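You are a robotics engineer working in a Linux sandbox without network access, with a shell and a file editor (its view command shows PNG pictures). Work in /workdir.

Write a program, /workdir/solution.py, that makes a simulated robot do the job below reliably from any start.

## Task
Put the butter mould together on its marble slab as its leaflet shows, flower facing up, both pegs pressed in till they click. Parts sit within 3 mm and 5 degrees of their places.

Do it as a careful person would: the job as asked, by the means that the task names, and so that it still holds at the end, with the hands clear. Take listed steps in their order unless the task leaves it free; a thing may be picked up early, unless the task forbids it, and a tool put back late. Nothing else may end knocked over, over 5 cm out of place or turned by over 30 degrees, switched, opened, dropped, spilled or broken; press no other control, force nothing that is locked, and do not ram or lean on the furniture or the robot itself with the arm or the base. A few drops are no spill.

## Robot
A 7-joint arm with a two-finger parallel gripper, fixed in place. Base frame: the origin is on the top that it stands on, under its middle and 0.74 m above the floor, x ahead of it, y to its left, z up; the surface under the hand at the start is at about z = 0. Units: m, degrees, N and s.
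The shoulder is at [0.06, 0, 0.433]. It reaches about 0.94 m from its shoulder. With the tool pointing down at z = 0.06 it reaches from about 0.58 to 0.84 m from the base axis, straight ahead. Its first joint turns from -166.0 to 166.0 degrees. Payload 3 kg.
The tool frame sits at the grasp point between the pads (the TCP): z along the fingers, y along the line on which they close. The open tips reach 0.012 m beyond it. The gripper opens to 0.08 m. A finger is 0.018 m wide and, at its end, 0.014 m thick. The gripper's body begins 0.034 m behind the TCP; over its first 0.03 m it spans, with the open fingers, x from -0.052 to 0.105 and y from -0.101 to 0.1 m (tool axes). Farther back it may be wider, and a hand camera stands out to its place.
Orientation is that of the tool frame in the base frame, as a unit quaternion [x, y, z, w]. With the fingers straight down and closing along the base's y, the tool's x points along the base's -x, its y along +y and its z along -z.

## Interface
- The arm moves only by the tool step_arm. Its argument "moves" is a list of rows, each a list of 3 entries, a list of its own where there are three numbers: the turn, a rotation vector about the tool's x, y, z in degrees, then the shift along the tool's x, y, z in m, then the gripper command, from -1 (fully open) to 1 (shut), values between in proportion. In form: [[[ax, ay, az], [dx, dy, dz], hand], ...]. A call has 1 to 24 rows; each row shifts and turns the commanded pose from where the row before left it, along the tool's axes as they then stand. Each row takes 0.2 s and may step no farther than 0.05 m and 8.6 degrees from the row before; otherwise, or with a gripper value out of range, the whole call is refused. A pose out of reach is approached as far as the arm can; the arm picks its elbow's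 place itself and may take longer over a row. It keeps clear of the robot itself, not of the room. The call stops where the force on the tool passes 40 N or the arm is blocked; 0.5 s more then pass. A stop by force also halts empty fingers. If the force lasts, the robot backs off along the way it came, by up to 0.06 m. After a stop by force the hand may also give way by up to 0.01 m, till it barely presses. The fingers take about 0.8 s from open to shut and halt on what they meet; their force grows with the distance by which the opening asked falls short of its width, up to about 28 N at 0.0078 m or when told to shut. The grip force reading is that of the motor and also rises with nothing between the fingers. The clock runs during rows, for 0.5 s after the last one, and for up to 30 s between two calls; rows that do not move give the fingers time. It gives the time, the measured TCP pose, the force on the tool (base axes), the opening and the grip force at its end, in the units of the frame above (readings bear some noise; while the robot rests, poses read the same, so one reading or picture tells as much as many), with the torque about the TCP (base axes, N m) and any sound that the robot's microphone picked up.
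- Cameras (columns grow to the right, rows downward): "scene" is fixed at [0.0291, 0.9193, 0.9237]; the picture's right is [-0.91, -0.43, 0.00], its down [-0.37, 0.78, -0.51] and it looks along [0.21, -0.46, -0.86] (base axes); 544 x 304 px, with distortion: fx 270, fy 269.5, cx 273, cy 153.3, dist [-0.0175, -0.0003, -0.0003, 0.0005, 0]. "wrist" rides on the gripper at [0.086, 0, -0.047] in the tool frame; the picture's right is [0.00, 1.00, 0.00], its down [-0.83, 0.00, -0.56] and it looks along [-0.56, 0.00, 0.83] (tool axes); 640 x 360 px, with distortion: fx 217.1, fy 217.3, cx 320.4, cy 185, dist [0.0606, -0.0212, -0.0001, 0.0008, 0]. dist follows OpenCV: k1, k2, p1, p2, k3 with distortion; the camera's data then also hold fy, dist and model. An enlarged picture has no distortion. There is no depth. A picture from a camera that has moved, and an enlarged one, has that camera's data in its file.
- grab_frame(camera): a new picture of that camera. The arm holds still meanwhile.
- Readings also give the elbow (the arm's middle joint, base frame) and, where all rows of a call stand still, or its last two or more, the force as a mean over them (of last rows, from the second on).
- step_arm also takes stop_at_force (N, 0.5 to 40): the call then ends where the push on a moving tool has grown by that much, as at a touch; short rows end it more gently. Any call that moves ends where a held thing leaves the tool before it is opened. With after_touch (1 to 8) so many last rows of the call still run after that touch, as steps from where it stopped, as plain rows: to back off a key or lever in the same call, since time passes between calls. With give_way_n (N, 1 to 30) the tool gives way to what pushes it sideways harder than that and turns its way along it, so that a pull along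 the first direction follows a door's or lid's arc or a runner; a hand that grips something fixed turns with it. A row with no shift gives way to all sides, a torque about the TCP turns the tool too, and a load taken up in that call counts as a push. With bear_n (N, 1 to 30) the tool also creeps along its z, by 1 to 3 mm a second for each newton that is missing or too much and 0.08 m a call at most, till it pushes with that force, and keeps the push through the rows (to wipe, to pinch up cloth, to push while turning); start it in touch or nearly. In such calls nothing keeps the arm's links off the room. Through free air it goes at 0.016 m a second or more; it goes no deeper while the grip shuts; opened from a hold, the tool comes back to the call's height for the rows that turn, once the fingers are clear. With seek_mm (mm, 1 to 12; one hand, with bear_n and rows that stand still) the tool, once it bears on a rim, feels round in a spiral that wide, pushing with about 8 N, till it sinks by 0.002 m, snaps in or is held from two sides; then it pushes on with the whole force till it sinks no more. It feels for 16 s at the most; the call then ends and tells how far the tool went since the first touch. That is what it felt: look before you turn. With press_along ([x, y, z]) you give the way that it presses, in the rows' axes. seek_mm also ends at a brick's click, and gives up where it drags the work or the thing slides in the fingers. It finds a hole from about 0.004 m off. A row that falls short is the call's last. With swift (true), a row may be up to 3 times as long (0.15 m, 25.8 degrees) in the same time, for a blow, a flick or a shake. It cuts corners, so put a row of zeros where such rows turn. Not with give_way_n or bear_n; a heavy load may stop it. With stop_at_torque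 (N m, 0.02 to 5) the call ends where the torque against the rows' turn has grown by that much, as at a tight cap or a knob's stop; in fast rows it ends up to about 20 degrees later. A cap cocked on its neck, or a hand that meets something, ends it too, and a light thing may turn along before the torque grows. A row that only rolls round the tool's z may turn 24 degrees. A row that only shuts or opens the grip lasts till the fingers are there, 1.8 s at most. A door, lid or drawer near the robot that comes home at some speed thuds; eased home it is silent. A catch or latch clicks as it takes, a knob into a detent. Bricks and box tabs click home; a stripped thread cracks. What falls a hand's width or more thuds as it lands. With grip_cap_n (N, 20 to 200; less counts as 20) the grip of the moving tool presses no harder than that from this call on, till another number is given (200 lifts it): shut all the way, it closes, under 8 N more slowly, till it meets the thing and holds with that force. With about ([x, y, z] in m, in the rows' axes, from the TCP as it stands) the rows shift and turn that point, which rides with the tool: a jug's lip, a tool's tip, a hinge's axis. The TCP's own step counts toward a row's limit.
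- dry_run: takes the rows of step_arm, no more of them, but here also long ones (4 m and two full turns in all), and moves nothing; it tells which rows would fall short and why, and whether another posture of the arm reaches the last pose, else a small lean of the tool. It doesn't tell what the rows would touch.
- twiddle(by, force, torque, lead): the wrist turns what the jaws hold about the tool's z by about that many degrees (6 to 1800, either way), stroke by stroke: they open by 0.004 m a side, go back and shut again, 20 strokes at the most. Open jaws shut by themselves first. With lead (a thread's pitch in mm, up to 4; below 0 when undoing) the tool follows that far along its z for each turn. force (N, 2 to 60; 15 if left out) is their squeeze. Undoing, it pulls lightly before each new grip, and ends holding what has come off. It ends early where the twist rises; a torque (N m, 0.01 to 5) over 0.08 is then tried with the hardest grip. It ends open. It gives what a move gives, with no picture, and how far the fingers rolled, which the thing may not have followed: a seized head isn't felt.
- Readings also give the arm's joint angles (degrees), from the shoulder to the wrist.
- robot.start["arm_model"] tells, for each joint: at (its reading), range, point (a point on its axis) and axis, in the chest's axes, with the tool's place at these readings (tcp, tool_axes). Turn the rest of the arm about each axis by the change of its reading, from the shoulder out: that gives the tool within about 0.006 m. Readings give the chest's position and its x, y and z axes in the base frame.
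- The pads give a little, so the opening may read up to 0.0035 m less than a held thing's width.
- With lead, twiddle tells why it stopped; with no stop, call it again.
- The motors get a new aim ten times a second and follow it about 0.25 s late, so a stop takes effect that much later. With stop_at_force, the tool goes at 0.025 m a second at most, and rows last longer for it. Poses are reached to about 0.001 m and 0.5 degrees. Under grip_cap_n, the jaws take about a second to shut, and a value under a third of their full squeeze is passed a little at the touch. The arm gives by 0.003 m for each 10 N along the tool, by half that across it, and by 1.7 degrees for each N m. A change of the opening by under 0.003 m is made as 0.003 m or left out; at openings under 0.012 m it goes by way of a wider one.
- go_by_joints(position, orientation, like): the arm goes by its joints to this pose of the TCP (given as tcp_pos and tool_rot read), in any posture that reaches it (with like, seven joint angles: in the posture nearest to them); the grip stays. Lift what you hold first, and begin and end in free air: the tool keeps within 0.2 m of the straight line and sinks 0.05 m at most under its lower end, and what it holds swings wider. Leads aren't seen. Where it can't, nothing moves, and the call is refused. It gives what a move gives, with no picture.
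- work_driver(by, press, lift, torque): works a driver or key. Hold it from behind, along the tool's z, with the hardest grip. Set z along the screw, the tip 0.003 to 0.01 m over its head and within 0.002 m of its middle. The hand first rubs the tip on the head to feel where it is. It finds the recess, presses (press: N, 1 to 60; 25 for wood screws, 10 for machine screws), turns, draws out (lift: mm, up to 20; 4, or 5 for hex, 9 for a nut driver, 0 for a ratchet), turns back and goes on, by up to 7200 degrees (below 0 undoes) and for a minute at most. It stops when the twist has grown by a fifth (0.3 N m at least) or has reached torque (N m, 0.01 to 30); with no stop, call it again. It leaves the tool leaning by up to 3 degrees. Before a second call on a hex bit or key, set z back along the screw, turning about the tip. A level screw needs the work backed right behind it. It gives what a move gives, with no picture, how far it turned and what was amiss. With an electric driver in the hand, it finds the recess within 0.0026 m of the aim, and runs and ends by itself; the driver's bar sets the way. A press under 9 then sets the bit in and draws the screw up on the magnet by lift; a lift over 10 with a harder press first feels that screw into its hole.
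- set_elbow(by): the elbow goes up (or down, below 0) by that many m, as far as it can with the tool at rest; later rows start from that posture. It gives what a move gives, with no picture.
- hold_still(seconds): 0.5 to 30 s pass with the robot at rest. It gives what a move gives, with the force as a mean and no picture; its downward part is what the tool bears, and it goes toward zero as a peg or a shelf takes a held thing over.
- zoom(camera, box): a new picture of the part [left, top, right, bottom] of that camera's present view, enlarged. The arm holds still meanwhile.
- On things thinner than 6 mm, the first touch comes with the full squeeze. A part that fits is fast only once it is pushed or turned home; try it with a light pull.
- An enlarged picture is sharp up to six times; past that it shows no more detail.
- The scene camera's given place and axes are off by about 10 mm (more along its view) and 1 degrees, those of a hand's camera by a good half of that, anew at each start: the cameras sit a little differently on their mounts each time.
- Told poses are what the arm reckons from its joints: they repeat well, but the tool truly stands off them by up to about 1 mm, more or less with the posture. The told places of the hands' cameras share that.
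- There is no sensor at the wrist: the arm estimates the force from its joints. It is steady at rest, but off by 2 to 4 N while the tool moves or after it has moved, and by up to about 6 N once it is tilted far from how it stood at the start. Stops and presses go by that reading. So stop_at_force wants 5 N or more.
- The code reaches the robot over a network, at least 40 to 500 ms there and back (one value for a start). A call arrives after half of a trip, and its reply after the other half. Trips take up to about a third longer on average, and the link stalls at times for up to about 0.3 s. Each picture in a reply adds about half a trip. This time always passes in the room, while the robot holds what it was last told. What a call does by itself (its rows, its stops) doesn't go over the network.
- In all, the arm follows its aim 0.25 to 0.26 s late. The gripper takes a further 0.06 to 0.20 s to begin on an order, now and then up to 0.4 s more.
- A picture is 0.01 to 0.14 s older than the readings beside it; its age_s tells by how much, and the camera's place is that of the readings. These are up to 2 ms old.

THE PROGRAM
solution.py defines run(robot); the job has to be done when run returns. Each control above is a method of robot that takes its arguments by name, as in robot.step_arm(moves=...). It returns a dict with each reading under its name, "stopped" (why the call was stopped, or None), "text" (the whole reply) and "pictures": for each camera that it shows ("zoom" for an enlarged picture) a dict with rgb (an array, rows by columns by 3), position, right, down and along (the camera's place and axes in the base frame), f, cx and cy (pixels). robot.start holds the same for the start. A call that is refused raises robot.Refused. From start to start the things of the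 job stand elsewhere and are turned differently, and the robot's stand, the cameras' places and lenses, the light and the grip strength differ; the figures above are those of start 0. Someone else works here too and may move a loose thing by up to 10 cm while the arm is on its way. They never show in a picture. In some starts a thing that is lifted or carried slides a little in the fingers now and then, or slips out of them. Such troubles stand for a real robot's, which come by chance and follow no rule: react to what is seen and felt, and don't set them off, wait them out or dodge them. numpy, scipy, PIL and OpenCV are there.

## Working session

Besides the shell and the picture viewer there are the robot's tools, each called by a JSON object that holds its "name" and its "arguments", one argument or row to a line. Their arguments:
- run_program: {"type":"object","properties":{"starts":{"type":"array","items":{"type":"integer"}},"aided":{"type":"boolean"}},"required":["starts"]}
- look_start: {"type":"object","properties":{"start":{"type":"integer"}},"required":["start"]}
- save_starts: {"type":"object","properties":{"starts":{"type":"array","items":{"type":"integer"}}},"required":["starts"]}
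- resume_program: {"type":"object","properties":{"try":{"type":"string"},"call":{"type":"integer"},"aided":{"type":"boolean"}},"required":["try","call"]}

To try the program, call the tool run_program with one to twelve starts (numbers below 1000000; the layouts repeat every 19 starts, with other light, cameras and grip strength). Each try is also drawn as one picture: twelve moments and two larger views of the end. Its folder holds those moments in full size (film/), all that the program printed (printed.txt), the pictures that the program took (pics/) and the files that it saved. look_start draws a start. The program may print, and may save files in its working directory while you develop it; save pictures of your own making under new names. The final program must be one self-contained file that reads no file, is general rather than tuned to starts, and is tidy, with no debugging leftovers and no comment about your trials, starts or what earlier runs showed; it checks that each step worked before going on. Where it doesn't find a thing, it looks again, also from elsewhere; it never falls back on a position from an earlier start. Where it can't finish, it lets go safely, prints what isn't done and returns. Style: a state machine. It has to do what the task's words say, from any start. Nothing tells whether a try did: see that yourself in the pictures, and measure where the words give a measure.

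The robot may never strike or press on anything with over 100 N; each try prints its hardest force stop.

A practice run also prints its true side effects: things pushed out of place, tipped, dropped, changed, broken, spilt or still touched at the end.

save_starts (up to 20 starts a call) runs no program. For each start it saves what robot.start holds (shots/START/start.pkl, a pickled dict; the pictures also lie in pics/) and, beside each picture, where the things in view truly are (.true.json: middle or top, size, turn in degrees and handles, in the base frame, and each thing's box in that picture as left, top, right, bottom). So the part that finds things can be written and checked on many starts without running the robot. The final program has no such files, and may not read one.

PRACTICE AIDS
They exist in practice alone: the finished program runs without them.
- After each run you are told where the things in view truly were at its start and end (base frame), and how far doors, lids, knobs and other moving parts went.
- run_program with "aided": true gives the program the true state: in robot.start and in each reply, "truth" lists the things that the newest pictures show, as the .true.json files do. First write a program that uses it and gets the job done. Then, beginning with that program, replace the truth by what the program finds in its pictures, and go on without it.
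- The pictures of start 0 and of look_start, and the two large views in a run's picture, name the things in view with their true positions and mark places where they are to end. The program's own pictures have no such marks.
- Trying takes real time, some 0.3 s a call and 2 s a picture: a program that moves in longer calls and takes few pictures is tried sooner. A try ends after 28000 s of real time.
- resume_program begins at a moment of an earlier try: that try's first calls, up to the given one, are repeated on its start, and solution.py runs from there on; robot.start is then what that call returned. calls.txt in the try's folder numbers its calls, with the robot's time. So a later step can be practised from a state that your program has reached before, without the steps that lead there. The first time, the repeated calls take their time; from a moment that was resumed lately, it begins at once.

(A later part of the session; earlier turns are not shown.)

```bash
cd /workdir; cat src/a_base.py src/b_shapes.py
```

```text
"""Puts the butter mould together on its marble slab, in the order of its leaflet.

Lengths are in mm, angles in degrees, forces in N. A pose is a 4 x 4 matrix. A part's own frame has
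its origin in the middle of its foot, x along its length and z up.
"""
import itertools
import math
import time
from contextlib import suppress
from dataclasses import dataclass
from functools import cache, cached_property

import cv2
import numpy as np
from scipy.optimize import least_squares
from scipy.sparse.csgraph import dijkstra
from scipy.spatial import ConvexHull
from scipy.spatial.transform import Rotation

X, Y, Z = np.eye(3)


class Trouble(Exception):
    """A step did not work out; the text says how."""


class NoWay(Trouble):
    """The arm cannot get to a pose."""


class Stuck(Trouble):
    """Something is wrong at the mould."""


class SlabLost(Trouble):
    """The pictures do not show the slab where it should be."""


class Slipped(Trouble):
    """The part has left the fingers."""


# ---------------------------------------------------------------------------------------- poses

def shift(x=0., y=0., z=0.):
    pose = np.eye(4)
    pose[:3, 3] = x, y, z
    return pose


def spin(vector):
    """The turn by a rotation vector in degrees."""
    pose = np.eye(4)
    pose[:3, :3] = cv2.Rodrigues(np.radians(np.asarray(vector, float)))[0]
    return pose


def inverse(pose):
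    back = np.eye(4)
    back[:3, :3] = pose[:3, :3].T
    back[:3, 3] = -pose[:3, 3] @ pose[:3, :3]
    return back


def carry(pose, points):
    """Points moved by a pose, or by each of a stack of poses."""
    moved = np.asarray(points, float) @ np.swapaxes(pose[..., :3, :3], -1, -2)
    return moved + (pose[:3, 3] if pose.ndim == 2 else pose[:, None, :3, 3])


def placed(pose, position):
    """The same orientation at another position."""
    pose = pose.copy()
    pose[:3, 3] = position
    return pose


def turn_of(pose):
    return Rotation.from_matrix(pose[:3, :3]).as_rotvec(degrees=True)


def apart(a, b):
    """The distance and the angle between two poses."""
    step = inverse(a) @ b
    return np.linalg.norm(step[:3, 3]), np.linalg.norm(turn_of(step))


def between(a, b, share):
    return placed(a @ spin(share * turn_of(inverse(a) @ b)), a[:3, 3] + share * (b[:3, 3] - a[:3, 3]))


def unit(vectors):
    vectors = np.asarray(vectors, float)
    return vectors / (np.linalg.norm(vectors, axis=-1, keepdims=True) + 1e-12)


def grid(*spans):
    return np.array(list(itertools.product(*spans)), float)


def wrapped(angle):
    return (angle + 180) % 360 - 180


def heading(vector):
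    return math.degrees(math.atan2(vector[1], vector[0]))


def towards(angle):
    return np.array([math.cos(math.radians(angle)), math.sin(math.radians(angle)), 0.])


def slant(direction):
    """The angle between a direction and straight up."""
    return math.degrees(math.acos(np.clip(direction[2], -1, 1)))


def swing(start, end):
    """The rotation vector of the shortest turn from one direction to another."""
    axis = np.cross(start, end)
    return unit(axis) * math.degrees(math.atan2(np.linalg.norm(axis), start @ end))


def hand_pose(position, yaw, pitch=0.):
    """Fingers down, camera on the side opposite to the yaw; a positive pitch raises the camera."""
    return shift(*position) @ spin(yaw * Z) @ spin((180 + pitch) * Y)


# ----------------------------------------------------------------------------------- kinematics

SHOULDER = np.array([60., 0., 433.])
UPPER_ARM = np.array([82.5, 0., 316.])
FOREARM = np.array([-82.5, 0., 384.])
WRIST_TO_TCP = np.array([-88., 0., 207.])
JOINTS = (SHOULDER, 2), (0 * Z, 1), (0 * Z, 2), (UPPER_ARM, 1), (FOREARM, 2), (0 * Z, 1), (WRIST_TO_TCP, 2)
JOINT_LOW = np.array([-164., -99., -164., 30., -164., -33., -209.])
JOINT_HIGH = np.array([164., 99., 164., 174., 164., 179., 119.])

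# Points of the robot that it keeps away from its own column and shoulder.
FOREARM_KNOBS = np.array([(0., 0., 0.), (0., 80., 0.), (0., 60., -110.), (0., 0., -230.)])
HAND_KNOBS = np.array([(0., 77., -65.), (0., -73., -65.), (83., 0., -55.), (0., 0., -65.)])
NECK_KNOBS = grid([0], [0], (-100, -140, -180, -215))
GLIDE_STEP = 15.


def azimuth(position):
    return heading(np.asarray(position)[:2] - SHOULDER[:2])


def turns(axis, angles):
    """A stack of rotation matrices about the y (1) or z (2) axis."""
    c, s = np.cos(np.radians(angles)), np.sin(np.radians(angles))
    i, j = (axis + 1) % 3, (axis + 2) % 3
    stack = np.zeros(np.shape(angles) + (3, 3))
    stack[..., axis, axis] = 1
    stack[..., i, i], stack[..., i, j], stack[..., j, i], stack[..., j, j] = c, -s, s, c
    return stack


def link_frames(joints):
    """The poses of the seven links for rows of joint angles; the last three are forearm, wrist and tool."""
    frames = [np.eye(4)]
    for (offset, axis), angles in zip(JOINTS, joints.T):
        step = np.tile(shift(*offset), (len(joints), 1, 1))
        step[:, :3, :3] = turns(axis, angles)
        frames.append(frames[-1] @ step)
    return frames[1:]


def awkwardness(joints):
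    """For rows of joint angles, how near the arm is to its limits and to itself: under 1 is easy."""
    _, shoulder, _, elbow, forearm, _, tool = (shift(*-SHOULDER) @ frames for frames in link_frames(joints))
    room = np.minimum(joints - JOINT_LOW, JOINT_HIGH - joints) / [20, 20, 20, 10, 20, 15, 20]
    elbow_out = np.abs((elbow[:, :3, 3] * unit(np.cross(forearm[:, :3, 3], Z))).sum(1))
    hand, neck = carry(tool, HAND_KNOBS), carry(tool, NECK_KNOBS)
    axle = shoulder[:, None, :3, 1]
    neck -= axle * np.clip((neck * axle).sum(2, keepdims=True), -70, 70)
    gaps = np.column_stack([np.linalg.norm(carry(forearm, FOREARM_KNOBS)[..., :2], axis=2).min(1) - 120,
                            (np.linalg.norm(hand[..., :2], axis=2) - np.interp(hand[..., 2], (-210, -150), (132, 116))).min(1) * 3,
                            np.linalg.norm(neck, axis=2).min(1) - 135])
    cost = (2 * np.clip(1 - room, 0, None) ** 2).sum(1) + (1.5 * np.clip(1 - gaps / 30, 0, None) ** 2).sum(1)
    cost += (elbow_out / 130) ** 2 + (joints[:, 2] / 55) ** 2 + (joints[:, 4] / 125) ** 2
    return np.where((room.min(1) > .15) & (gaps.min(1) > 0) & (elbow_out < 220) & (elbow[:, 2, 3] > 0), cost, np.inf)


def postures(pose):
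    """Sets of joint angles that reach a tool pose and how awkward they are, the easiest first."""
    q7, flipped = grid(np.arange(JOINT_LOW[6] + 3, JOINT_HIGH[6] - 2, 2.), (0, 1)).T
    wrist = pose[:3, :3] @ turns(2, -q7)
    span = pose[:3, 3] - wrist @ WRIST_TO_TCP - SHOULDER
    a, b = np.linalg.norm(UPPER_ARM), np.linalg.norm(FOREARM)
    bend = ((span ** 2).sum(1) - a * a - b * b) / (2 * a * b)
    q4 = np.degrees(np.arccos(np.clip(bend, -1, 1)) + math.acos(UPPER_ARM @ FOREARM / (a * b)))
    from_forearm = turns(1, -q4) @ UPPER_ARM + FOREARM
    from_wrist = np.einsum('nji,nj->ni', wrist, span)
    sine = -from_wrist[:, 1] / from_forearm[:, 0]
    q5 = np.degrees(np.arcsin(np.clip(sine, -1, 1)))
    q5 = np.where(flipped, wrapped(180 - q5), q5)
    q6 = wrapped(np.degrees(np.arctan2(from_forearm[:, 0] * np.cos(np.radians(q5)), from_forearm[:, 2])
                            - np.arctan2(from_wrist[:, 0], from_wrist[:, 2])))
    upper = wrist @ turns(1, -q6) @ turns(2, -q5) @ turns(1, -q4)
    side = np.sign(upper[:, 0, 2] * span[:, 0] + upper[:, 1, 2] * span[:, 1])
    q1 = np.degrees(np.arctan2(side * upper[:, 1, 2], side * upper[:, 0, 2]))
    q2 = side * np.degrees(np.arccos(np.clip(upper[:, 2, 2], -1, 1)))
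    q3 = np.degrees(np.arctan2(side * upper[:, 2, 1], -side * upper[:, 2, 0]))
    joints = np.stack([q1, q2, q3, q4, q5, q6, q7], 1)[(np.abs(bend) < 1) & (np.abs(sine) < 1)]
    costs = awkwardness(joints)
    order = costs.argsort()[:np.isfinite(costs).sum()]
    return joints[order], costs[order]


def glide(joints, way):
    """From rows of joint angles, the postures that follow as the tool is shifted straight by a vector.

    The robot turns its joints as little as it can. With each posture comes its awkwardness, which here
    includes joints that have to race, as that makes the tool stray from its line.
    """
    count = max(1, round(np.linalg.norm(way) / GLIDE_STEP))
    step = np.append(way, [0, 0, 0]) / 1e3 / count

    def rates(joints):
        frames = link_frames(joints)
        axes = np.stack([frame[:, :3, axis] for frame, (_, axis) in zip(frames, JOINTS)], 1)
        levers = np.stack([(frames[-1] - frame)[:, :3, 3] for frame in frames], 1) / 1e3
        return np.degrees(np.linalg.pinv(np.concatenate([np.cross(axes, levers), axes], 2).transpose(0, 2, 1)) @ step)

    path = [joints]
    for _ in range(count):
        path.append(path[-1] + rates(path[-1] + rates(path[-1]) / 2))
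    pace = np.linalg.norm(np.diff(path, axis=0), axis=2) / max(np.linalg.norm(way) / count, 1)
    costs = awkwardness(np.concatenate(path[1:])).reshape(pace.shape) + np.where(pace < 2.5, (pace / .75) ** 2, np.inf)
    return np.array(path[1:]), costs


def posture(pose, ways=()):
    """The easiest joint angles for a tool pose from which the tool can be shifted by these vectors, and their cost."""
    joints, costs = postures(pose)
    if len(joints) and len(ways):
        choice = np.unique(np.geomspace(1, len(joints), 14).astype(int)) - 1
        joints, costs = joints[choice], np.max([costs[choice], *(glide(joints[choice], way)[1].max(0) for way in ways)], 0)
    return (joints[costs.argmin()], costs.min()) if np.isfinite(costs).any() else (None, np.inf)


# ---------------------------------------------------------------------------------------- boxes

@dataclass
class Boxes:
    """Boxes in space, each with a pose and three half sizes."""
    poses: np.ndarray
    halves: np.ndarray

    @staticmethod
    def around(corner_sets):
        low = np.array([corners.min(0) for corners in corner_sets])
        high = np.array([corners.max(0) for corners in corner_sets])
        return Boxes(np.array([shift(*middle) for middle in (low + high) / 2]), (high - low) / 2)

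    def __add__(self, other):
        return Boxes(np.concatenate([self.poses, other.poses]), np.concatenate([self.halves, other.halves]))

    def moved(self, pose):
        return Boxes(pose @ self.poses, self.halves)

    def planes(self):
        normals = np.concatenate([self.poses[:, :3, :3], -self.poses[:, :3, :3]], 2).transpose(0, 2, 1)
        depths = np.einsum('nkj,nj->nk', normals, self.poses[:, :3, 3]) + np.tile(self.halves, 2)
        return np.concatenate([normals, -depths[..., None]], 2)

    def clearance(self, carriers, others, limit=30.):
        """For each pose that carries these boxes, the gap to the other boxes, told up to a limit."""
        poses = carriers[:, None] @ self.poses
        extent = (np.abs(poses[..., :3, :3]) * self.halves[:, None]).sum(-1)
        other_extent = (np.abs(others.poses[:, :3, :3]) * others.halves[:, None]).sum(-1)
        near = np.ones(poses.shape[:2] + (len(others.poses),), bool)
        for axis in range(3):
            near &= (np.abs(poses[..., axis, 3, None] - others.poses[:, axis, 3])
                     < extent[..., axis, None] + other_extent[:, axis] + limit)
        carrier, own, other = np.nonzero(near)
        a, b = poses[carrier, own], others.poses[other]
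        turn = a[:, :3, :3].transpose(0, 2, 1) @ b[:, :3, :3]
        offset = np.einsum('nji,nj->ni', a[:, :3, :3], b[:, :3, 3] - a[:, :3, 3])
        edges = turn.transpose(0, 2, 1)
        axes = np.concatenate([np.broadcast_to(np.eye(3), edges.shape), edges]
                              + [unit(np.cross(axis, edges) + 1e-6) for axis in (X, Y, Z)], 1)
        gap = (np.abs(axes @ offset[..., None]) - np.abs(axes) @ self.halves[own, :, None]
               - np.abs(axes @ turn) @ others.halves[other, :, None])
        least = np.full(len(carriers), limit)
        np.minimum.at(least, carrier, gap[..., 0].max(1, initial=-np.inf))
        return least


def block(x, y, z, chamfer=0.):
    """The corners of a box with a chamfered top; x and y are half widths or spans."""
    x, y = (sorted(span) if np.ndim(span) else (-span, span) for span in (x, y))
    levels = (0, z[0]), (0, z[1] - chamfer), (chamfer, z[1])
    return np.array([(a, b, height) for inset, height in levels
                     for a in (x[0] + inset, x[1] - inset) for b in (y[0] + inset, y[1] - inset)], float)


def pillar(radius, z):
    """Boxes that together make an upright eight-sided prism."""
    plank = Boxes.around([block(radius, radius * math.tan(math.pi / 8), z)])
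    return sum((plank.moved(spin(angle * Z)) for angle in (45, 90, 135)), plank)


def lathe(*profile, x=0., y=0.):
    """The corners of a round, convex body with this profile of (radius, height)."""
    return np.array([radius * towards(angle) + (x, y, height)
                     for radius, height in profile for angle in range(9, 360, 18)])


def mirrored(*bodies, axis=X):
    return [corners * (1 - flip * axis) for corners in bodies for flip in (0, 2)]


# --------------------------------------------------------------------------------------- shapes

def spaced(points, count):
    """An even choice of at most so many points."""
    return points[np.random.default_rng(0).permutation(len(points))[:count]]


class Shape:
    """A kind of thing: convex bodies, the lines drawn on them, and how it may be taken and put."""

    def __init__(self, name, colour, bodies, drawing=(), symmetry=2, reversible=False, pinches=(), hover=0., drops=(0.,)):
        self.name, self.colour, self.pinches, self.hover, self.drops = name, colour, pinches, hover, drops
        self.round = symmetry > 2
        self.corners = np.concatenate(bodies)
        ends = [np.eye(4), shift(z=self.corners[:, 2].max()) @ spin(180 * X)][:1 + reversible]
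        self.symmetries = np.array([spin(360 / symmetry * i * Z) @ end for end in ends for i in range(symmetry)])
        self.boxes = Boxes.around(bodies)
        hulls = [ConvexHull(corners) for corners in bodies]
        self.planes = [np.unique(hull.equations.round(6), axis=0) for hull in hulls]
        self.size = np.ptp(self.corners, axis=0)
        self.volume = sum(hull.volume for hull in hulls)
        self.sample_volume()
        self.sample_edges(hulls, drawing)

    def depth(self, points):
        """How far points are outside the shape; inside it is below 0."""
        return np.min([(points @ planes[:, :3].T + planes[:, 3]).max(-1) for planes in self.planes], 0)

    def sample_volume(self):
        rind = max(4., self.size.max() / 25)
        low, high = self.corners.min(0) - 2.5 * rind, self.corners.max(0) + 2.5 * rind
        points = np.random.default_rng(0).uniform(low, high, (12000, 3))
        depth = self.depth(points)
        self.centre = (self.symmetries @ np.append(points[depth < 0].mean(0), 1)).mean(0)[:3]
        self.core = points[depth < -1][:100]
        self.rind = points[(depth > rind) & (depth < 2.5 * rind)]

    def sample_edges(self, hulls, drawing):
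        """Points along all edges. A sharp edge shows as a line, any other only as a silhouette."""
        lines = [(loop[i - 1], loop[i], Z, Z, (True, False, 0)) for loop in drawing for i in range(len(loop))]
        for hull in hulls:
            turned = len(hull.points) > 24
            for face, neighbours in enumerate(hull.neighbors):
                for other in neighbours[neighbours > face]:
                    normals = hull.equations[[face, other], :3]
                    fold = normals[0] @ normals[1]
                    if fold < .9999:
                        ends = hull.points[np.intersect1d(hull.simplices[face], hull.simplices[other])]
                        lines.append((*ends, *normals, (fold < .4 or not turned, True, turned)))
        start, end, first, second, kind = np.array(lines, float).transpose(1, 0, 2)
        self.pitch = max(.8, self.size.max() / 200)
        counts = np.maximum(1, np.linalg.norm(end - start, axis=1) / self.pitch).astype(int)
        line = np.repeat(np.arange(len(lines)), counts)
        share = np.concatenate([(np.arange(count) + .5) / count for count in counts])
        points = start[line] + share[:, None] * (end - start)[line]
        along, first, second = unit(end - start)[line], first[line], second[line]
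        sharp, folded, turned = kind[line].T > 0
        buried = sum(self.depth(points + .15 * (a * first + b * np.cross(along, first))) < 0
                     for a, b, _ in map(towards, np.arange(22.5, 360, 45)))
        keep = (buried < 8) & ~(sharp & folded & (np.abs(buried - 4) <= turned))
        self.points, self.along, self.sharp = points[keep], along[keep], sharp[keep]
        self.normals = np.stack([first, second], 1)[keep]
        self.rank = np.arange(keep.sum()) * .618034 % 1

    @cached_property
    def stances(self):
        """The poses in which it rests on a level top at the origin, the upright one first."""
        planes = np.unique(ConvexHull(self.corners).equations.round(5), axis=0)
        ups, poses = [], []
        for plane in planes[planes[:, 2].argsort()]:
            up = -plane[:3]
            pose = spin(swing(up, Z) if up[2] > -.999 else 180 * X)
            pose[:3, 3] = -(pose[:3, :3] @ self.centre) * (1, 1, 0) - plane[3] * Z
            under = carry(inverse(pose), [.4 * towards(angle) for angle in range(0, 360, 90)])
            alike = [abs(up[2] - other[2]) < .02 if self.round else (self.symmetries[:, :3, :3] @ up @ other).max() > .98
                     for other in ups]
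            if (under @ planes[:, :3].T + planes[:, 3]).max() < .02 and not any(alike):
                ups.append(up)
                poses.append(pose)
        return poses


@dataclass
class Pinch:
    """A way of taking a part: the line on which the jaws close, the width there, the places for the TCP."""
    axis: np.ndarray
    width: float
    places: np.ndarray


def disc(radius, x, y, z):
    return lathe((radius, z), x=x, y=y)


def all_round(width, heights):
    return [Pinch(towards(angle), width, carry(spin(angle * Z), grid([0], both_ways(0, 4.5, 8), heights)))
            for angle in range(0, 180, 30)]


def both_ways(*values):
    return sorted({sign * value for value in values for sign in (1, -1)})


SLAB = Shape(
    'slab', 'white',
    [block(110, 65, (0, 16)), block(54.4, 27.5, (16, 20)), *mirrored(block(110, (40.3, 65), (16, 24), 1), axis=Y),
     *mirrored(block((100.4, 110), 40.3, (16, 24), 1), block((54.4, 100.4), 27.5, (16, 24), 1))],
    mirrored(disc(4.4, 82, 0, 24)))
PRINT = Shape(
    'flower print', 'wood', [block(54, 27, (0, 14))],
    [disc(4.2, 0, 0, 14), *(disc(3.85, *11.1 * towards(angle)[:2], 14) for angle in range(0, 360, 45)),
     *(disc(3.6, x, y, 14) for x in both_ways(24.4, 32.9, 41.4) for y in (-5.75, 5.75)),
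     grid((-49.7, 49.7), (-22.7, 22.7), [14])[[0, 1, 3, 2]]],
    pinches=[Pinch(Y, 54, grid(both_ways(0, 15, 30, 40, 46), [0], (-3, 7, 14, 17.5, 19.5))),
             Pinch(Z, 14, grid(both_ways(0, 20, 42), both_ways(0, 15), [7]))],
    hover=20, drops=(0, 2))
LONG_BOARD = Shape(
    'long board', 'wood',
    [block(54.6, 6, (0, 78), 1),
     *mirrored(block((54.6, 65.4), (-2, 6), (0, 78)), block((65.4, 100), 6, (0, 68)),
               block((65.4, 72.6), 6, (68, 78), 1), block((91.4, 100), 6, (68, 78), 1))],
    symmetry=1,
    pinches=[Pinch(Y, 12, np.concatenate([grid(both_ways(0, 15, 30, 42), [0], (12, 66)),
                                          grid(both_ways(86), [0], (12, 39, 58))])),
             Pinch(Z, 78, grid(both_ways(0, 20, 40), both_ways(0, 8, 11), [39]))],
    hover=30)
SHORT_BOARD = Shape(
    'short board', 'wood', [block(31.5, 5, (0, 70), 1.2)], reversible=True,
    pinches=[Pinch(Y, 10, grid(both_ways(0, 10, 20), [0], (12, 35, 58, 64))),
             Pinch(X, 63, grid([0], both_ways(0, 9, 12), (12, 35, 58))),
             Pinch(Z, 70, grid(both_ways(0, 20), both_ways(0, 9, 12), [35]))],
    hover=80)
YOKE = Shape(
    'yoke', 'wood', [block(53.75, 9, (12, 28)), *mirrored(block((40.2, 53.75), 9, (0, 12)))],
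    [disc(4.5, 0, 0, 28)],
    pinches=[Pinch(Y, 18, grid(both_ways(0, 15, 30, 44), [0], (14, 22, 28, 31, 33))),
             Pinch(Z, 16, grid(both_ways(0, 24), both_ways(0, 5, 8), [20]))],
    hover=32, drops=(0, 3.5, 5.5))
PEG = Shape(
    'peg', 'wood',
    [lathe((2.5, 0), (4, 1.5), (4, 84)), lathe((9, 84), (9, 96)), lathe((9, 96), (10.5, 99), (10.5, 102.5), (8.5, 105))],
    symmetry=12, pinches=all_round(18, [89]), hover=94, drops=(9, 12, 16))
PLUNGER = Shape(
    'plunger', 'wood',
    [block(54, 27, (0, 14)), lathe((12, 14), (9, 27)), lathe((9, 27), (9, 56)),
     lathe((9, 56), (13, 65), (13, 89), (10, 92))],
    pinches=all_round(26, (76, 80)), hover=72)
TRAY = Shape('tray', 'blue', [block(115, 95, (0, 8), 1)])
RAILS = Shape('rails', 'blue', mirrored(block(100, (7, 11), (0, 10)), axis=Y))
HOLDER = Shape('peg holder', 'blue', [lathe((8.5, 0), (8.5, 25))])
LEAFLET = Shape('leaflet', 'white', [np.concatenate([grid((-210, 210), (-96, 96), [0]), grid((-210, 210), [55], [264])])], symmetry=1)
LEAFLET.boxes = (Boxes.around([block(212, 4, (0, 305))]).moved(shift(y=-96) @ spin(-29.8 * X))
                 + Boxes.around([block(210, (0, 96), (0, 160))]))

# The steps of the leaflet: the parts of each step and their places on the slab.
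STEPS = [
    (PRINT, [shift(0, 0, 20)]),
    (LONG_BOARD, [half @ shift(0, 33.9, 16) for half in SLAB.symmetries]),
    (SHORT_BOARD, [half @ shift(60, 0, 24) @ spin(90 * Z) for half in SLAB.symmetries]),
    (YOKE, [half @ shift(82, 0, 72) @ spin(90 * Z) for half in SLAB.symmetries]),
    (PEG, [half @ shift(82, 0, 16) for half in SLAB.symmetries]),
    (PLUNGER, [shift(0, 0, 34)]),
]


@dataclass(eq=False)
class Thing:
    shape: Shape
    pose: np.ndarray
    support: float = 0.

    @property
    def centre(self):
        return carry(self.pose, self.shape.centre)

    @property
    def boxes(self):
        return self.shape.boxes.moved(self.pose)
```

```bash
cd /workdir; cat src/c_arm.py src/e_route.py
```

```text
# ------------------------------------------------------------------------------------------ arm

CAMERA_IN_TOOL = shift(86, 0, -47.7) @ spin(-34.2 * Y) @ spin(90 * Z)
FULL_OPENING = 80.
LASTING_LAG = .35  # the share of the gap between told and true pose that outlasts a move
PALM = Boxes.around([block(19, 101, (-62, -35)), block(25, 102, (-108, -62)), block(38, 98, (-150, -108)),
                     block(46, 46, (-165, -108)), block((-53, -26), 18, (-82, -42)),
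                     block((72, 106), 16, (-74, -38)), block((26, 80), 8, (-102, -58))])
WRIST_BOXES = Boxes.around([block((-132, 48), 54, (-80, 50))])
FOREARM_BOXES = Boxes.around([block(52, (40, 128), (-130, 52)), block(55, (-55, 95), (-260, -100))])
FIXED = (Boxes.around([block(1500, 1500, (-50, 0)), block((-200, 150), (-120, 220), (70, 100)),
                       block((-95, 60), 85, (100, 240)), block((-185, -115), (135, 205), (100, 1200))])
         + pillar(122, (0, 70)) + pillar(72, (100, 200)).moved(shift(60)) + pillar(57, (200, 490)).moved(shift(60)))


def fingers(opening):
    inner = opening / 2
    return Boxes.around(mirrored(block(9, (inner, inner + 14), (-8, 12)),
                                 block(10.5, (inner + 2, inner + 26), (-34, -8)), axis=Y))


def camera_pose(picture):
    pose = shift(*np.multiply(picture['position'], 1e3))
    pose[:3, :3] = Rotation.from_matrix(np.transpose([picture[axis] for axis in ('right', 'down', 'along')])).as_matrix()
    return pose


class Arm:
    """Moves the tool and keeps track of the pose that it was last told to take. Poses are those of the pictures."""

    def __init__(self, robot):
        self.robot, self.command, self.loaded, self.clicks = robot, -1., False, 0
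        tool = camera_pose(robot.start['pictures']['wrist']) @ inverse(CAMERA_IN_TOOL)
        self.offset = tool[:3, 3] - np.multiply(robot.start['tcp_pos'], 1e3)
        self.read(robot.start)
        self.aim = self.pose

    def read(self, reading):
        self.pose = shift(*np.multiply(reading['tcp_pos'], 1e3) + self.offset)
        self.pose[:3, :3] = Rotation.from_quat(reading['tool_rot']).as_matrix()
        self.joints = np.array(reading['joint angles'], float)
        self.opening = reading['gripper_width'] * 1e3
        self.clicks += 'snap' in str(reading.get('heard'))
        self.stopped = reading['stopped'] or next((key for key in reading if 'out of reach' in key), '')
        if self.stopped:
            self.aim = self.pose
        if self.loaded and ('left the tool' in self.stopped or self.opening < 5):
            self.loaded = False
            raise Slipped('the part slipped out of the fingers')

    def rows(self, poses, pace, turn):
        rows, here = [], self.aim
        for goal in poses:
            start, (far, angle) = here, apart(here, goal)
            count = max(1, math.ceil(far / pace), math.ceil(angle / turn))
            for i in range(count):
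                there = between(start, goal, (i + 1) / count)
                step = inverse(here) @ there
                rows.append([turn_of(step).tolist(), (step[:3, 3] / 1e3).tolist(), self.command])
                here = there
        return rows

    def follow(self, poses, pace=45., **options):
        """Goes through these poses in straight lines; tells whether it got to the last."""
        rows = self.rows(poses, pace, 8.4)
        for first in range(0, len(rows), 24):
            self.read(self.robot.step_arm(moves=rows[first:first + 24], **options))
            if self.stopped:
                return False
        self.aim = poses[-1]
        return True

    def move(self, pose, pace=20.):
        """Goes straight to a pose through free air, unless it is there already."""
        far, angle = apart(self.aim, pose)
        if (far > 2.5 or angle > 1) and not self.follow([pose], pace):
            raise Trouble('the arm was stopped on its way')

    def feel_to(self, pose, force, pace=3.):
        """Goes slowly to a pose unless it meets this force; tells how far short it ends."""
        start, goal = self.aim, between(pose, pose @ inverse(self.pose) @ self.aim, LASTING_LAG)
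        if not self.follow([goal], pace, stop_at_force=force) and "row's line" in self.stopped:
            way = (goal - start)[:3, 3]
            self.aim = between(start, goal, np.clip((self.pose - start)[:3, 3] @ way / (way @ way + 1e-6), 0, 1))
        return np.linalg.norm(pose[:3, 3] - self.pose[:3, 3])

    def reaches(self, pose):
        """Whether the robot itself finds the straight way to a pose within its reach."""
        return 'fall short' not in self.robot.dry_run(moves=self.rows([pose], 4000, 360))['text']

    def take_posture(self, joints):
        """Turns the joints to these angles; where the robot refuses that, the tool is led the same way."""
        way = link_frames(np.linspace(self.joints, joints, 7))[2][1:]
        try:
            self.read(self.robot.go_by_joints(
                position=((way[-1, :3, 3] - self.offset) / 1e3).tolist(),
                orientation=Rotation.from_matrix(way[-1, :3, :3]).as_quat().tolist(), like=joints.tolist()))
            self.aim = between(way[-1], self.pose, bool(self.stopped))
        except self.robot.Refused:
            self.follow(way)
        if self.stopped:
            raise Trouble('the arm was stopped on its way')

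    def set_jaws(self, opening):
        self.command = float(np.clip(1 - 2 * opening / FULL_OPENING, -1, 1))
        self.read(self.robot.step_arm(moves=[[[0, 0, 0], [0, 0, 0], self.command]]))


# --------------------------------------------------------------------------------------- routes

MARGIN = 20.
EASY_LOW, EASY_HIGH = np.array([(-150, -40, -40, 45, -140, 0, -195), (150, 80, 40, 167, 140, 140, 105)])


def arm_clearance(joints, hand, obstacles):
    forearm, wrist, tool = link_frames(joints)
    return np.min([FOREARM_BOXES.clearance(forearm, obstacles), WRIST_BOXES.clearance(wrist, obstacles),
                   hand.clearance(tool, obstacles)], 0)


def lifted(pose, joints, hand, obstacles, room):
    """The lowest pose straight above this one at which the hand has so much room, with its posture."""
    poses = np.array([shift(z=rise) @ pose for rise in range(0, 170, 10)])
    gaps = hand.clearance(poses, obstacles, room + 2)
    best = pose, joints, gaps[0]
    for higher, gap in zip(poses[1:], gaps[1:]):
        joints, _ = posture(higher, joints)
        if joints is None or best[2] > room:
            break
        if gap > best[2] + 1:
            best = higher, joints, gap
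    return best[:2]


def hops(corners, strides):
    """The postures on the way through some, such that no joint turns by more than its stride at a time."""
    return np.concatenate([np.linspace(a, b, 1 + math.ceil((np.abs(b - a) / strides).max()))[1:]
                           for a, b in itertools.pairwise(corners)])


def postures_above(joints, low, high, random):
    """Postures near a given one, within limits, that raise the hand by various heights without swinging it much."""
    tool, chosen = link_frames(joints[None])[2][0], [joints]
    for rise in range(25, 250, 25):
        tries = np.clip(chosen[-1] + random.normal(0, 4, (500, 7)), low, high)
        tools = link_frames(tries)[2]
        misses = (np.linalg.norm(tools[:, :3, 3] - tool[:3, 3] - rise * Z, axis=1) + .2 * np.abs(tries - joints).sum(1)
                  + 50 * np.linalg.norm(tools[:, :3, :3] - tool[:3, :3], axis=(1, 2)))
        chosen.append(tries[misses.argmin()])
    return np.array(chosen)


def route(first, last, hand, obstacles, random):
    """The postures of a short, low and clear way from one posture of the arm to another.

    It is the shortest path through postures strewn round the direct way. A leg is checked only when it is
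    needed, and the postures at the ends of a blocked leg become less attractive.
    """
    ends = np.array([first, last])
    tips, at_ends = link_frames(ends)[2][:, :3, 3], arm_clearance(ends, hand, obstacles)
    least = np.minimum(at_ends - 1.5, at_ends * .45)

    def clear(joints):
        away = np.linalg.norm(link_frames(joints)[2][:, None, :3, 3] - tips, axis=2)
        return arm_clearance(joints, hand, obstacles) >= np.minimum(MARGIN, (least + .1 * away).min(1))

    @cache
    def passable(a, b):
        return clear(hops(nodes[[a, b]], 2.5)).all()

    low, high = np.minimum(EASY_LOW, ends.min(0)), np.maximum(EASY_HIGH, ends.max(0))
    above = [postures_above(end, low, high, random) for end in ends]
    shares = random.uniform(0, 1, (160, 1))
    strewn = (1 - shares) * random.choice(above[0], 160) + shares * random.choice(above[1], 160)
    strewn += random.uniform(0, 1.5, (160, 1)) * random.normal((0, -8, 0, 0, 0, 0, 0), (10, 12, 5, 14, 10, 14, 14), (160, 7))
    strewn = np.concatenate([above[0][1:], above[1][1:], np.clip(strewn, low, high)])
    nodes = np.concatenate([ends, strewn[clear(strewn)]])
    heights = link_frames(nodes)[2][:, 2, 3]
    costs = np.linalg.norm((nodes[:, None] - nodes) * (1, 1.5, 1, 1.5, .7, .7, .5), axis=2) + 12 + (heights[:, None] + heights) / 25
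    for _ in range(400):
        before, way = dijkstra(costs, indices=1, return_predecessors=True)[1], [0]
        while before[way[-1]] >= 0:
            way.append(before[way[-1]])
        if way[-1] != 1:
            break
        blocked = [(a, b) for a, b in itertools.pairwise(way) if not passable(min(a, b), max(a, b))]
        if not blocked:
            return hops(nodes[way], (60, 45, 60, 45, 70, 70, 150))
        for a, b in blocked:
            costs[a, b] = costs[b, a] = np.inf
            costs[[a, b]] += 12 * (np.array([[a], [b]]) > 1)
    raise NoWay('there is no clear way for the arm')


def viewpoints(target, distances, joints, hand, obstacles, random):
    """Poses from which the hand's camera sees a place from different sides, one for each distance."""
    chosen, sights = [], []
    for distance in distances:
        poses = []
        for yaw, pitch in itertools.product(np.arange(0, 360, 30) + random.uniform(0, 30), (0, 15, 30)):
            camera = hand_pose((0, 0, 0), yaw, pitch) @ CAMERA_IN_TOOL
            poses.append(hand_pose(target - distance * camera[:3, 2] - camera[:3, 3], yaw, pitch))
        choices = []
        for pose, room in zip(poses, hand.clearance(np.array(poses), obstacles, 40)):
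            there, cost = posture(pose) if room >= 40 else (None, np.inf)
            if cost < 2.5 and arm_clearance(there[None], hand, obstacles)[0] > MARGIN:
                sight = np.append((pose @ CAMERA_IN_TOOL)[:3, 2], .35 * pose[:3, 1])
                novelty = min((np.linalg.norm(sight - other) for other in sights), default=0)
                choices.append((min(novelty, .8) - .2 * cost - np.abs(there - joints).max() / 500 + random.uniform(0, .1), there, pose, sight))
        if choices:
            _, joints, pose, sight = max(choices, key=lambda choice: choice[0])
            chosen.append(pose)
            sights.append(sight)
    return chosen
```

```bash
cd /workdir; cat src/d_vision.py src/d_vision_find.py
```

```text
# ------------------------------------------------------------------------------------- pictures

def ramp(values, low, high):
    return np.clip((values - low) / (high - low), 0, 1)


def sampled(image, pixels, method=cv2.INTER_LINEAR):
    """The values of an image at an array of pixel positions."""
    flat = pixels.reshape(-1, 2).astype(np.float32)
    rows = np.concatenate([flat, np.zeros((-len(flat) % 1000 or 1000, 2), np.float32)]).reshape(-1, 1000, 2)
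    values = cv2.remap(image, rows, None, method, borderMode=cv2.BORDER_REPLICATE)
    return values.reshape(-1, *image.shape[2:])[:len(flat)].reshape(pixels.shape[:-1] + image.shape[2:])


def hidden(points, lens, bodies):
    """Which points are hidden from the lens by convex bodies, given as stacks of planes."""
    covered = np.zeros(len(points), bool)
    for planes in bodies:
        at_point = np.moveaxis(planes[..., :3] @ points.T, -1, 0) + planes[..., 3] + .08
        at_lens = planes[..., :3] @ lens + planes[..., 3] + .08
        crossing = at_point / np.where(at_point == at_lens, 1e-9, at_point - at_lens)
        enters = np.where(at_point > 0, np.where(at_lens < 0, crossing, 1), 0).max(-1)
        leaves = np.where(at_lens > 0, np.where(at_point < 0, crossing, 0), 1).min(-1)
        covered |= (enters < leaves).any(1)
    return covered


HUES = {'wood': (-58, 50), 'green': (-148, 28), 'blue': (122, 38)}


class Eye:
    """What is learnt about the hand's camera: where it truly sits in its told frame, and its colour cast."""

    def __init__(self):
        self.mount, self.cast = np.eye(4), np.zeros(3, np.float32)

    def calibrate(self, slab, views, others, reaches):
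        """Fits the mount together with the slab's pose, and takes the marble as white; tells how well it fits."""
        fit = refine([slab], views, others, shift(*slab.centre), np.array([6, 6, .4, .05, .05, 3]), reaches=reaches, calibrate=True)
        slab.pose, self.mount = fit.motion @ slab.pose, self.mount @ fit.mount
        rim = carry(slab.pose, grid(np.linspace(-100, 100, 30), both_ways(48, 58), [24]))
        colours = np.concatenate([sampled(view.image, view.project(rim))[view.shows(view.project(rim))] for view in views])
        light = np.log(colours[colours.max(1) <= max(240, np.quantile(colours.max(1), .1))] + 6)
        self.cast = np.median(light - light[:, 1:2], 0).astype(np.float32)
        return fit.support


class View:
    """A picture of the hand's camera; some boxes that ride with the tool are in its way."""

    def __init__(self, picture, in_the_way, eye):
        self.image = cv2.GaussianBlur(picture['rgb'].astype(np.float32), (0, 0), .7)
        self.told, self.eye = camera_pose(picture), eye
        self.tool = self.told @ inverse(CAMERA_IN_TOOL)
        self.focal = np.array([picture['f'], picture.get('fy', picture['f'])])
        self.middle = np.array([picture['cx'], picture['cy']])
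        self.distortion = picture.get('dist', np.zeros(5))
        self.size = np.array(self.image.shape[1::-1])
        self.hand = Boxes(self.tool @ in_the_way.poses, in_the_way.halves + 1.5 * X)
        self.spreads = {}

    @property
    def camera(self):
        return self.told @ self.eye.mount

    def project(self, points):
        """The pixel positions of points; those outside the field of view land far off the picture."""
        local = carry(inverse(self.camera), points)
        x, y = np.moveaxis(local[..., :2] / np.maximum(local[..., 2:], 1e-3), -1, 0)
        k1, k2, p1, p2, k3 = self.distortion
        r = np.minimum(x * x + y * y, 3.3)
        radial = 1 + r * (k1 + r * (k2 + r * k3))
        bent = np.stack([x * radial + 2 * p1 * x * y + p2 * (r + 2 * x * x),
                         y * radial + 2 * p2 * x * y + p1 * (r + 2 * y * y)], -1)
        return np.where(r[..., None] < 3.3, self.focal * bent + self.middle, -1e4)

    def shows(self, pixels, border=3):
        return ((pixels >= border) & (pixels < self.size - 1 - border)).all(-1)

    def box_round(self, points, tool):
        """The part of such a picture that would show these points with the tool at another pose."""
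        pixels = np.clip(self.project(carry(self.tool @ inverse(tool), points)), 0, self.size)
        half = self.size / 2 * np.clip((np.ptp(pixels, axis=0) / self.size).max() + .04, 1 / 6, 1)
        middle = np.clip((pixels.min(0) + pixels.max(0)) / 2, half, self.size - half)
        return [int(edge) for edge in (*(middle - half), *(middle + half))]

    def sharpness(self, point):
        """Pixels for each mm at a point."""
        return self.focal[0] / np.linalg.norm(point - self.camera[:3, 3])

    def colour(self, kind):
        """How well each pixel fits a kind of surface, from 0 to 1, and how far that can be trusted."""
        light = np.log(self.image + 6) - self.eye.cast
        red, blue = light[..., 0] - light[..., 1], light[..., 2] - light[..., 1]
        chroma, hue = np.hypot(red, blue), np.degrees(np.arctan2(blue, red))
        fits = {name: ramp(chroma, .06, .13) * ramp(np.abs(wrapped(hue - middle)), width + 6, width - 6)
                for name, (middle, width) in HUES.items()}
        fits['white'] = ramp(chroma, .22, .15) * ramp(light[..., 1], 3.4, 3.8)
        glare = ramp(chroma, .14, .08) * ramp(self.image.max(2), 190, 220)
        masked = np.maximum(glare, fits['wood'] * (kind in ('white', 'blue')))
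        return fits[kind], self.unblocked * (1 - .9 * masked * (1 - fits[kind]))

    @cached_property
    def unblocked(self):
        """Which pixels are free of the hand."""
        free = np.ones(self.image.shape[:2], np.float32)
        for pose, half in zip(self.hand.poses, self.hand.halves):
            pixels = self.project(carry(pose, (half + 1) * grid(*[np.linspace(-1, 1, 5)] * 3)))
            pixels = pixels[pixels[:, 0] > -1e4].astype(np.int32)
            if len(pixels):
                cv2.fillConvexPoly(free, cv2.convexHull(pixels), 0)
        return free

    @cached_property
    def gradients(self):
        scale = 1 / 8 / (self.image.mean(2, keepdims=True) + 25)
        return np.concatenate([cv2.Sobel(self.image, -1, *order) * scale for order in ((1, 0), (0, 1))], 2)

    def spread_edges(self, radius):
        """Maps of how near an edge is, for eight directions."""
        radius = min((1, 2, 3, 5, 8), key=lambda step: abs(step - radius))
        if radius not in self.spreads:
            maps = []
            for x, y, _ in map(towards, np.arange(8) * 22.5):
                across, along = (np.linalg.norm(a * self.gradients[..., :3] + b * self.gradients[..., 3:], axis=2)
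                                 for a, b in ((x, y), (-y, x)))
                strength = np.maximum(0, across - 2 * along - .008)
                strength = cv2.dilate(strength / (strength + .03), np.ones((radius | 1,) * 2))
                maps.append(cv2.GaussianBlur(strength, (0, 0), .6 * radius))
            self.spreads[radius] = (255 * np.array(maps)).astype(np.uint8)
        return self.spreads[radius]

    def outline(self, things, others, spacing):
        """Points on the edges of these things that the picture shows, and the edges' normals in it."""
        lens, points, normals = self.camera[:3, 3], [], []
        for thing in things:
            shape, own_lens = thing.shape, carry(inverse(thing.pose), lens)
            facing = np.einsum('nkj,nj->nk', shape.normals, unit(own_lens - shape.points))
            index = np.flatnonzero(np.where(shape.sharp, facing.max(1) > .03, facing.prod(1) < 0))
            here = carry(thing.pose, shape.points[index])
            pixels = self.project(here)
            step = self.project(here + shape.pitch * shape.along[index] @ thing.pose[:3, :3].T) - pixels
            keep = np.flatnonzero(self.shows(pixels, 5) & (shape.rank[index] * spacing < np.linalg.norm(step, axis=1)))
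            keep = keep[~hidden(shape.points[index[keep]], own_lens, (planes[None] for planes in shape.planes))]
            blockers = sum((other.boxes for other in (*things, *others) if other is not thing), self.hand)
            keep = keep[~hidden(here[keep], lens, [blockers.planes()])]
            points.append(here[keep])
            normals.append(unit(step[keep, ::-1] * (-1, 1)))
        return np.concatenate(points), np.concatenate(normals)

    def nearest_edges(self, pixels, normals, reach):
        """How far along its normal each pixel is from a fitting edge, and that edge's contrast."""
        steps = np.arange(-math.ceil(reach) - 1, math.ceil(reach) + 1.1, .5)
        tangents = normals[:, ::-1] * (-1, 1)
        places = (pixels[:, None, None] + steps[:, None, None] * normals[:, None, None]
                  + np.array([-2., 0, 2])[:, None] * tangents[:, None, None])
        profiles = sampled(self.image, places, cv2.INTER_CUBIC).mean(2)
        contrast = np.linalg.norm(profiles[:, 3:-1] - profiles[:, 1:-3], axis=2) / (profiles[:, 2:-2].mean(2) + 25)
        light = np.maximum(profiles, 0) ** 1.5
        slope = np.linalg.norm(light[:, 2:] - light[:, :-2], axis=2)
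        before, at, after, steps = slope[:, :-2], slope[:, 1:-1], slope[:, 2:], steps[2:-2]
        merit = (at > before) * (at >= after) * (contrast > .012) * np.sqrt(contrast) * np.exp(-1.4 * (steps / reach) ** 2)
        best = np.arange(len(pixels)), merit.argmax(1)
        nudge = .25 * (before - after)[best] / np.minimum((before - 2 * at + after)[best], -1e-9)
        found = merit[best] > 0
        return np.where(found, steps[best[1]] + nudge, 0), found * contrast[best]


# ------------------------------------------------------------------------------ fitting of poses

def twisted(twists):
    """The poses for rows of a shift and a rotation vector."""
    poses = np.tile(np.eye(4), np.shape(twists)[:-1] + (1, 1))
    poses[..., :3, :3] = Rotation.from_rotvec(twists[..., 3:], degrees=True).as_matrix()
    poses[..., :3, 3] = twists[..., :3]
    return poses


def twist_slopes(frame, points, slopes):
    """How a twist in a frame changes values that grow by these slopes as the points move."""
    local = slopes @ frame[:3, :3]
    return np.hstack([local, np.radians(np.cross(carry(inverse(frame), points), local))])


@dataclass
class Fit:
    """The motion that makes things fit the pictures, and how well they then fit."""
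    motion: np.ndarray
    support: float
    evidence: float
    doubt: np.ndarray
    mount: np.ndarray


MOUNT_DOUBT = np.array([8, 8, 12, 1, 1, 1.])
VIEW_DOUBT = np.array([.4, .4, .4, .06, .06, .06])


def refine(things, views, others, frame, doubt, motion=np.eye(4), reaches=(4, 2.5, 1.5), calibrate=False):
    """Draws the edges of things, as one rigid body, onto the edges in the pictures.

    The unknowns are twists: one of the things in the given frame, one of the camera on its mount
    and a small one for the told place of each picture.
    """
    start = inverse(frame) @ motion @ frame
    state = np.concatenate([start[:3, 3], turn_of(start), np.zeros(6 + 6 * len(views))])
    one_place = all(apart(view.told, views[0].told)[0] < 1 for view in views)
    prior = (np.concatenate([doubt, MOUNT_DOUBT * calibrate, *[VIEW_DOUBT * (not one_place)] * len(views)]) + 1e-3) ** -2
    for reach in reaches:
        motion = frame @ twisted(state[:6]) @ inverse(frame)
        moved = [Thing(thing.shape, motion @ thing.pose) for thing in things]
        slopes, misses, contrasts = [], [], []
        for i, view in enumerate(views):
            own = slice(12 + 6 * i, 18 + 6 * i)
            points, normals = view.outline(moved, others, 5)
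            seen = carry(view.camera @ inverse(twisted(state[6:12] + state[own])) @ inverse(view.camera), points)
            pixels = view.project(seen)
            miss, contrast = view.nearest_edges(pixels, normals, reach)
            slope = np.stack([((view.project(seen + .01 * axis) - pixels) * normals).sum(1) for axis in (X, Y, Z)], 1) * 100
            rows = np.zeros((len(points), len(state)))
            rows[:, :6] = twist_slopes(placed(frame, (motion @ frame)[:3, 3]), points, slope)
            rows[:, 6:12] = rows[:, own] = -twist_slopes(view.camera, points, slope)
            slopes.append(rows), misses.append(miss), contrasts.append(contrast)
        slopes, misses, contrasts = map(np.concatenate, (slopes, misses, contrasts))
        step = np.zeros(len(state))
        for width in np.geomspace(.6 * reach, max(.5, .25 * reach), 5):
            weights = np.sqrt(ramp(contrasts, 0, .08)) / (1 + ((slopes @ step - misses) / width) ** 2) ** 2 / 1.5
            normal = slopes.T @ (slopes * weights[:, None]) + np.diag(prior)
            step = np.linalg.solve(normal, slopes.T @ (weights * misses) - prior * state)
        state += step
    hits = ramp(contrasts, .012, .03) * ramp(np.abs(slopes @ step - misses), 1.2, .6)
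    return Fit(frame @ twisted(state[:6]) @ inverse(frame), hits.sum() / (len(hits) + 5), (hits - .45).sum(),
               np.sqrt(np.diag(np.linalg.inv(normal))[:6]), twisted(state[6:12]))


def search(things, views, others, frame, doubt, count=3):
    """The most promising motions of things within twice the doubt about their pose."""
    centre = things[0].centre
    lever = np.array([1, 1, 1, *[math.radians(things[0].shape.size.max() / 3)] * 3])
    outlines = []
    for view in views:
        points, normals = view.outline(things, others, 4)
        choice = spaced(np.arange(len(points)), 360 // len(views))
        directions = np.round(np.degrees(np.arctan2(*normals[choice].T[::-1])) / 22.5).astype(int) % 8
        outlines.append((view, points[choice], directions))
    random = np.random.default_rng(0)
    twists, spread = np.zeros((1, 6)), 2 * doubt
    for number in (1500, 100, 40):
        twists = (twists[:, None] + random.uniform(-1, 1, (number, 6)) * spread * (np.arange(number) > 0)[:, None]).reshape(-1, 6)
        grain = np.sort(spread * lever)[-3:].mean() * 1.6 / number ** (1 / 3)
        motions = frame @ twisted(twists) @ inverse(frame)
        scores = -.003 * ((twists / doubt) ** 2).sum(1)
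        for view, points, directions in outlines:
            pixels = view.project(points @ motions[:, :3, :3].transpose(0, 2, 1) + motions[:, None, :3, 3])
            columns, rows = np.moveaxis(np.clip(pixels.round(), 0, view.size - 1).astype(int), -1, 0)
            near = view.spread_edges(grain * view.sharpness(centre))[directions, rows, columns] * view.shows(pixels)
            scores += near.sum(1) / 255 / max(30, sum(len(outline[1]) for outline in outlines))
        best = []
        while len(best) < 8 and scores.max() > -1:
            best.append(twists[scores.argmax()])
            scores[np.linalg.norm((twists - best[-1]) * lever, axis=1) < max(2., 1.5 * grain)] = -1
        twists, spread = np.array(best), spread / 3.5
    return frame @ twisted(twists[:count]) @ inverse(frame)


def locate(things, views, others, frame, doubt):
    """The best fit of things whose pose is known only roughly."""
    starts = [np.eye(4), *search(things, views, others, frame, doubt)]
    return max((refine(things, views, others, frame, doubt, start) for start in starts), key=lambda fit: fit.evidence)


def first_mount(slab, views, others):
    """A first estimate of the camera's mount and the slab's pose, from the slab's place in each picture alone."""
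    frame, doubt = shift(*slab.centre), np.array([12, 12, 7, .6, .6, 3])
    fits = [locate([slab], [view], others, frame, doubt) for view in views]
    marks = carry(slab.pose, grid((-100, 100), (-60, 60), [24]))
    seen = [carry(inverse(view.camera) @ fit.motion, marks) for view, fit in zip(views, fits)]

    def motion(state):
        return frame @ shift(*state[:2], -slab.pose[2, 3]) @ spin(state[2] * Z) @ inverse(frame)

    def misses(state):
        return np.concatenate([state[3:] / MOUNT_DOUBT] + [
            fit.support ** 2 * (carry(view.camera @ twisted(state[3:]), own) - carry(motion(state), marks)).ravel()
            for view, fit, own in zip(views, fits, seen)])

    state = least_squares(misses, np.zeros(9), loss='soft_l1').x
    return twisted(state[3:]), motion(state) @ slab.pose


# ---------------------------------------------------------------------------- finding of things

class Hull:
    """A grid of the cells of space that have a given colour in all pictures that show them."""

    def __init__(self, views, colour, low, high, cell):
        self.low, self.cell = np.array(low, float), cell
        self.points = np.stack(np.meshgrid(*(np.arange(a, b, cell) for a, b in zip(low, high)), indexing='ij'), -1)
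        agreeing, self.seeing = np.zeros((2,) + self.points.shape[:3], np.float32)
        for view in views:
            pixels = view.project(self.points)
            fits, trust = view.colour(colour)
            weight = sampled(trust, pixels) * view.shows(pixels, 0)
            agreeing += weight * sampled(cv2.dilate(fits, np.ones((3, 3))), pixels)
            self.seeing += weight
        self.share = agreeing / (self.seeing + 1e-3)
        self.filled = ramp(self.share, .55, .95) * ramp(self.seeing, .5, 1.5)

    def holds(self, thing):
        """The share of a thing that lies in filled cells."""
        cells = np.round((carry(thing.pose, thing.shape.core) - self.low) / self.cell).astype(int)
        return self.filled[tuple(np.clip(cells, 0, np.array(self.filled.shape) - 1).T)].mean()

    def remove(self, thing, margin=3.):
        near = np.linalg.norm(self.points - thing.centre, axis=-1) < np.linalg.norm(thing.shape.size) + margin
        near &= self.filled > 0
        self.filled[near] *= thing.shape.depth(carry(inverse(thing.pose), self.points[near])) > margin

    def guesses(self, shape, rests, count):
        """The likeliest poses of a shape that rests in one of the given ways."""
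        margin = int(np.linalg.norm(shape.size) * .8 / self.cell) + 5
        filled = np.pad(self.filled, margin)
        strides = np.array(filled.strides) // filled.itemsize
        scores, poses = [], []
        for rest in rests:
            level = int(np.clip((carry(rest, shape.centre)[2] - self.low[2]) / self.cell, 0, self.filled.shape[2] - 1))
            cells = np.argwhere(cv2.dilate(self.filled[..., level], np.ones((3, 3))) > .5)
            index = (np.column_stack([cells, np.zeros(len(cells), int)]) + margin) @ strides
            upright = abs(rest[2, 2]) > .99
            heights = carry(rest, shape.rind)[:, 2]
            rind = shape.rind[(heights > 0) & (heights < self.points[..., 2].max() + self.cell)][:140]
            for yaw in range(0, 360 if not upright or shape is LEAFLET else 1 if shape.round else 180, 6):
                pose = spin(yaw * Z) @ rest
                inside, outside = (
                    filled.ravel()[index[:, None] + np.round((carry(pose, points) - self.low * Z) / self.cell).astype(int) @ strides].mean(1)
                    for points in (shape.core, rind))
                score = inside ** 2 - .7 * outside
                for i in np.argsort(-score)[:60]:
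                    scores.append(score[i])
                    poses.append(shift(*self.low[:2] + self.cell * cells[i]) @ pose)
        scores, poses, chosen = np.array(scores), np.array(poses), []
        while len(chosen) < count and scores.max(initial=0) > .1:
            chosen.append(poses[scores.argmax()])
            distance, angle = misfit(shape, poses, chosen[-1])
            scores[(distance < 2 * rough_doubt(shape)[0]) & (angle < 13)] = 0
        return chosen


def rough_doubt(shape):
    """The doubt about the pose of a thing that has only been guessed."""
    return np.array([*[5 + shape.size.max() / 25] * 2, *((3, 2.5, 2.5) if shape.pinches else (1, .2, .2)), 5])


def misfit(shape, poses, other):
    """How far poses of a shape are from another, as a distance and an angle, allowing for its symmetry."""
    steps = inverse(other) @ poses
    distance = np.linalg.norm(steps[..., :3, :3] @ shape.centre + steps[..., :3, 3] - shape.centre, axis=-1)
    cosine = (np.einsum('...ij,kji->...k', steps[..., :3, :3], shape.symmetries[:, :3, :3]).max(-1) - 1) / 2
    return distance, np.degrees(np.arccos(np.clip(steps[..., 2, 2] if shape.round else cosine, -1, 1)))


def showing(views, thing, count=4):
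    """The pictures that show a part best; for a big thing, all of them."""
    if not thing.shape.pinches:
        return views
    points = carry(thing.pose, thing.shape.core)
    worth = np.array([view.shows(view.project(points)).mean() ** 2 * view.sharpness(thing.centre) for view in views])
    return [views[i] for i in np.argsort(-worth)[:count] if worth[i] >= .25 * worth.max()]


def examine(thing, views, others, doubt, fitter=locate):
    """A thing at the pose that fits the pictures best, and that fit."""
    fit = fitter([thing], showing(views, thing), others, shift(*thing.centre), doubt)
    return Thing(thing.shape, fit.motion @ thing.pose, fit.support), fit


def settled(thing, views, others):
    """The best fit among the ways in which a thing may fill the same box, as it was found or level."""
    shape, middle = thing.shape, shift(z=thing.shape.size[2] / 2)
    halves = [middle @ spin(180 * axis) @ inverse(middle) for axis in (X, Y, Z)]
    poses = [thing.pose] + [thing.pose @ half for half in halves if misfit(shape, half, np.eye(4))[1] > 90]
    for pose in list(poses):
        lean = spin(swing(pose[:3, 2], Z))
        if 1 < slant(pose[:3, 2]) < 10:
            poses.append(shift(*thing.centre) @ lean @ shift(*-thing.centre) @ pose)
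    fits = [examine(Thing(shape, pose), views, others, rough_doubt(shape), refine) for pose in poses]
    return max(fits, key=lambda found: found[1].evidence + 6 * found[0].pose[2, 2])[0]


def recognise(wanted, hull, views, known, rests):
    """Things of the wanted shapes that a hull suggests and that the edges in the pictures bear out."""
    wanted, found = list(wanted), []
    while wanted:
        missing = len(wanted)
        fits = [examine(Thing(shape, pose @ spin(turn * Z)), views, known + found, rough_doubt(shape))
                for shape in dict.fromkeys(wanted) for pose in hull.guesses(shape, rests(shape), 4 + 2 * wanted.count(shape))
                for turn in ((0, 180) if len(shape.symmetries) == 1 else (0,))]
        for thing, fit in sorted(fits, key=lambda pair: -pair[1].evidence):
            if DEBUG: print('      ', thing.shape.name, DEBUG(thing.pose), '%.2f %.0f hold %.2f' % (fit.support, fit.evidence, hull.holds(thing)))
            support, share = (.6, .6) if thing.shape.pinches else (.5, .3)
            if thing.shape in wanted and fit.support > support and hull.holds(thing) > share:
                wanted.remove(thing.shape)
                found.append(thing)
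                hull.remove(thing)
        if len(wanted) == missing:
            break
    return found
DEBUG = None
```

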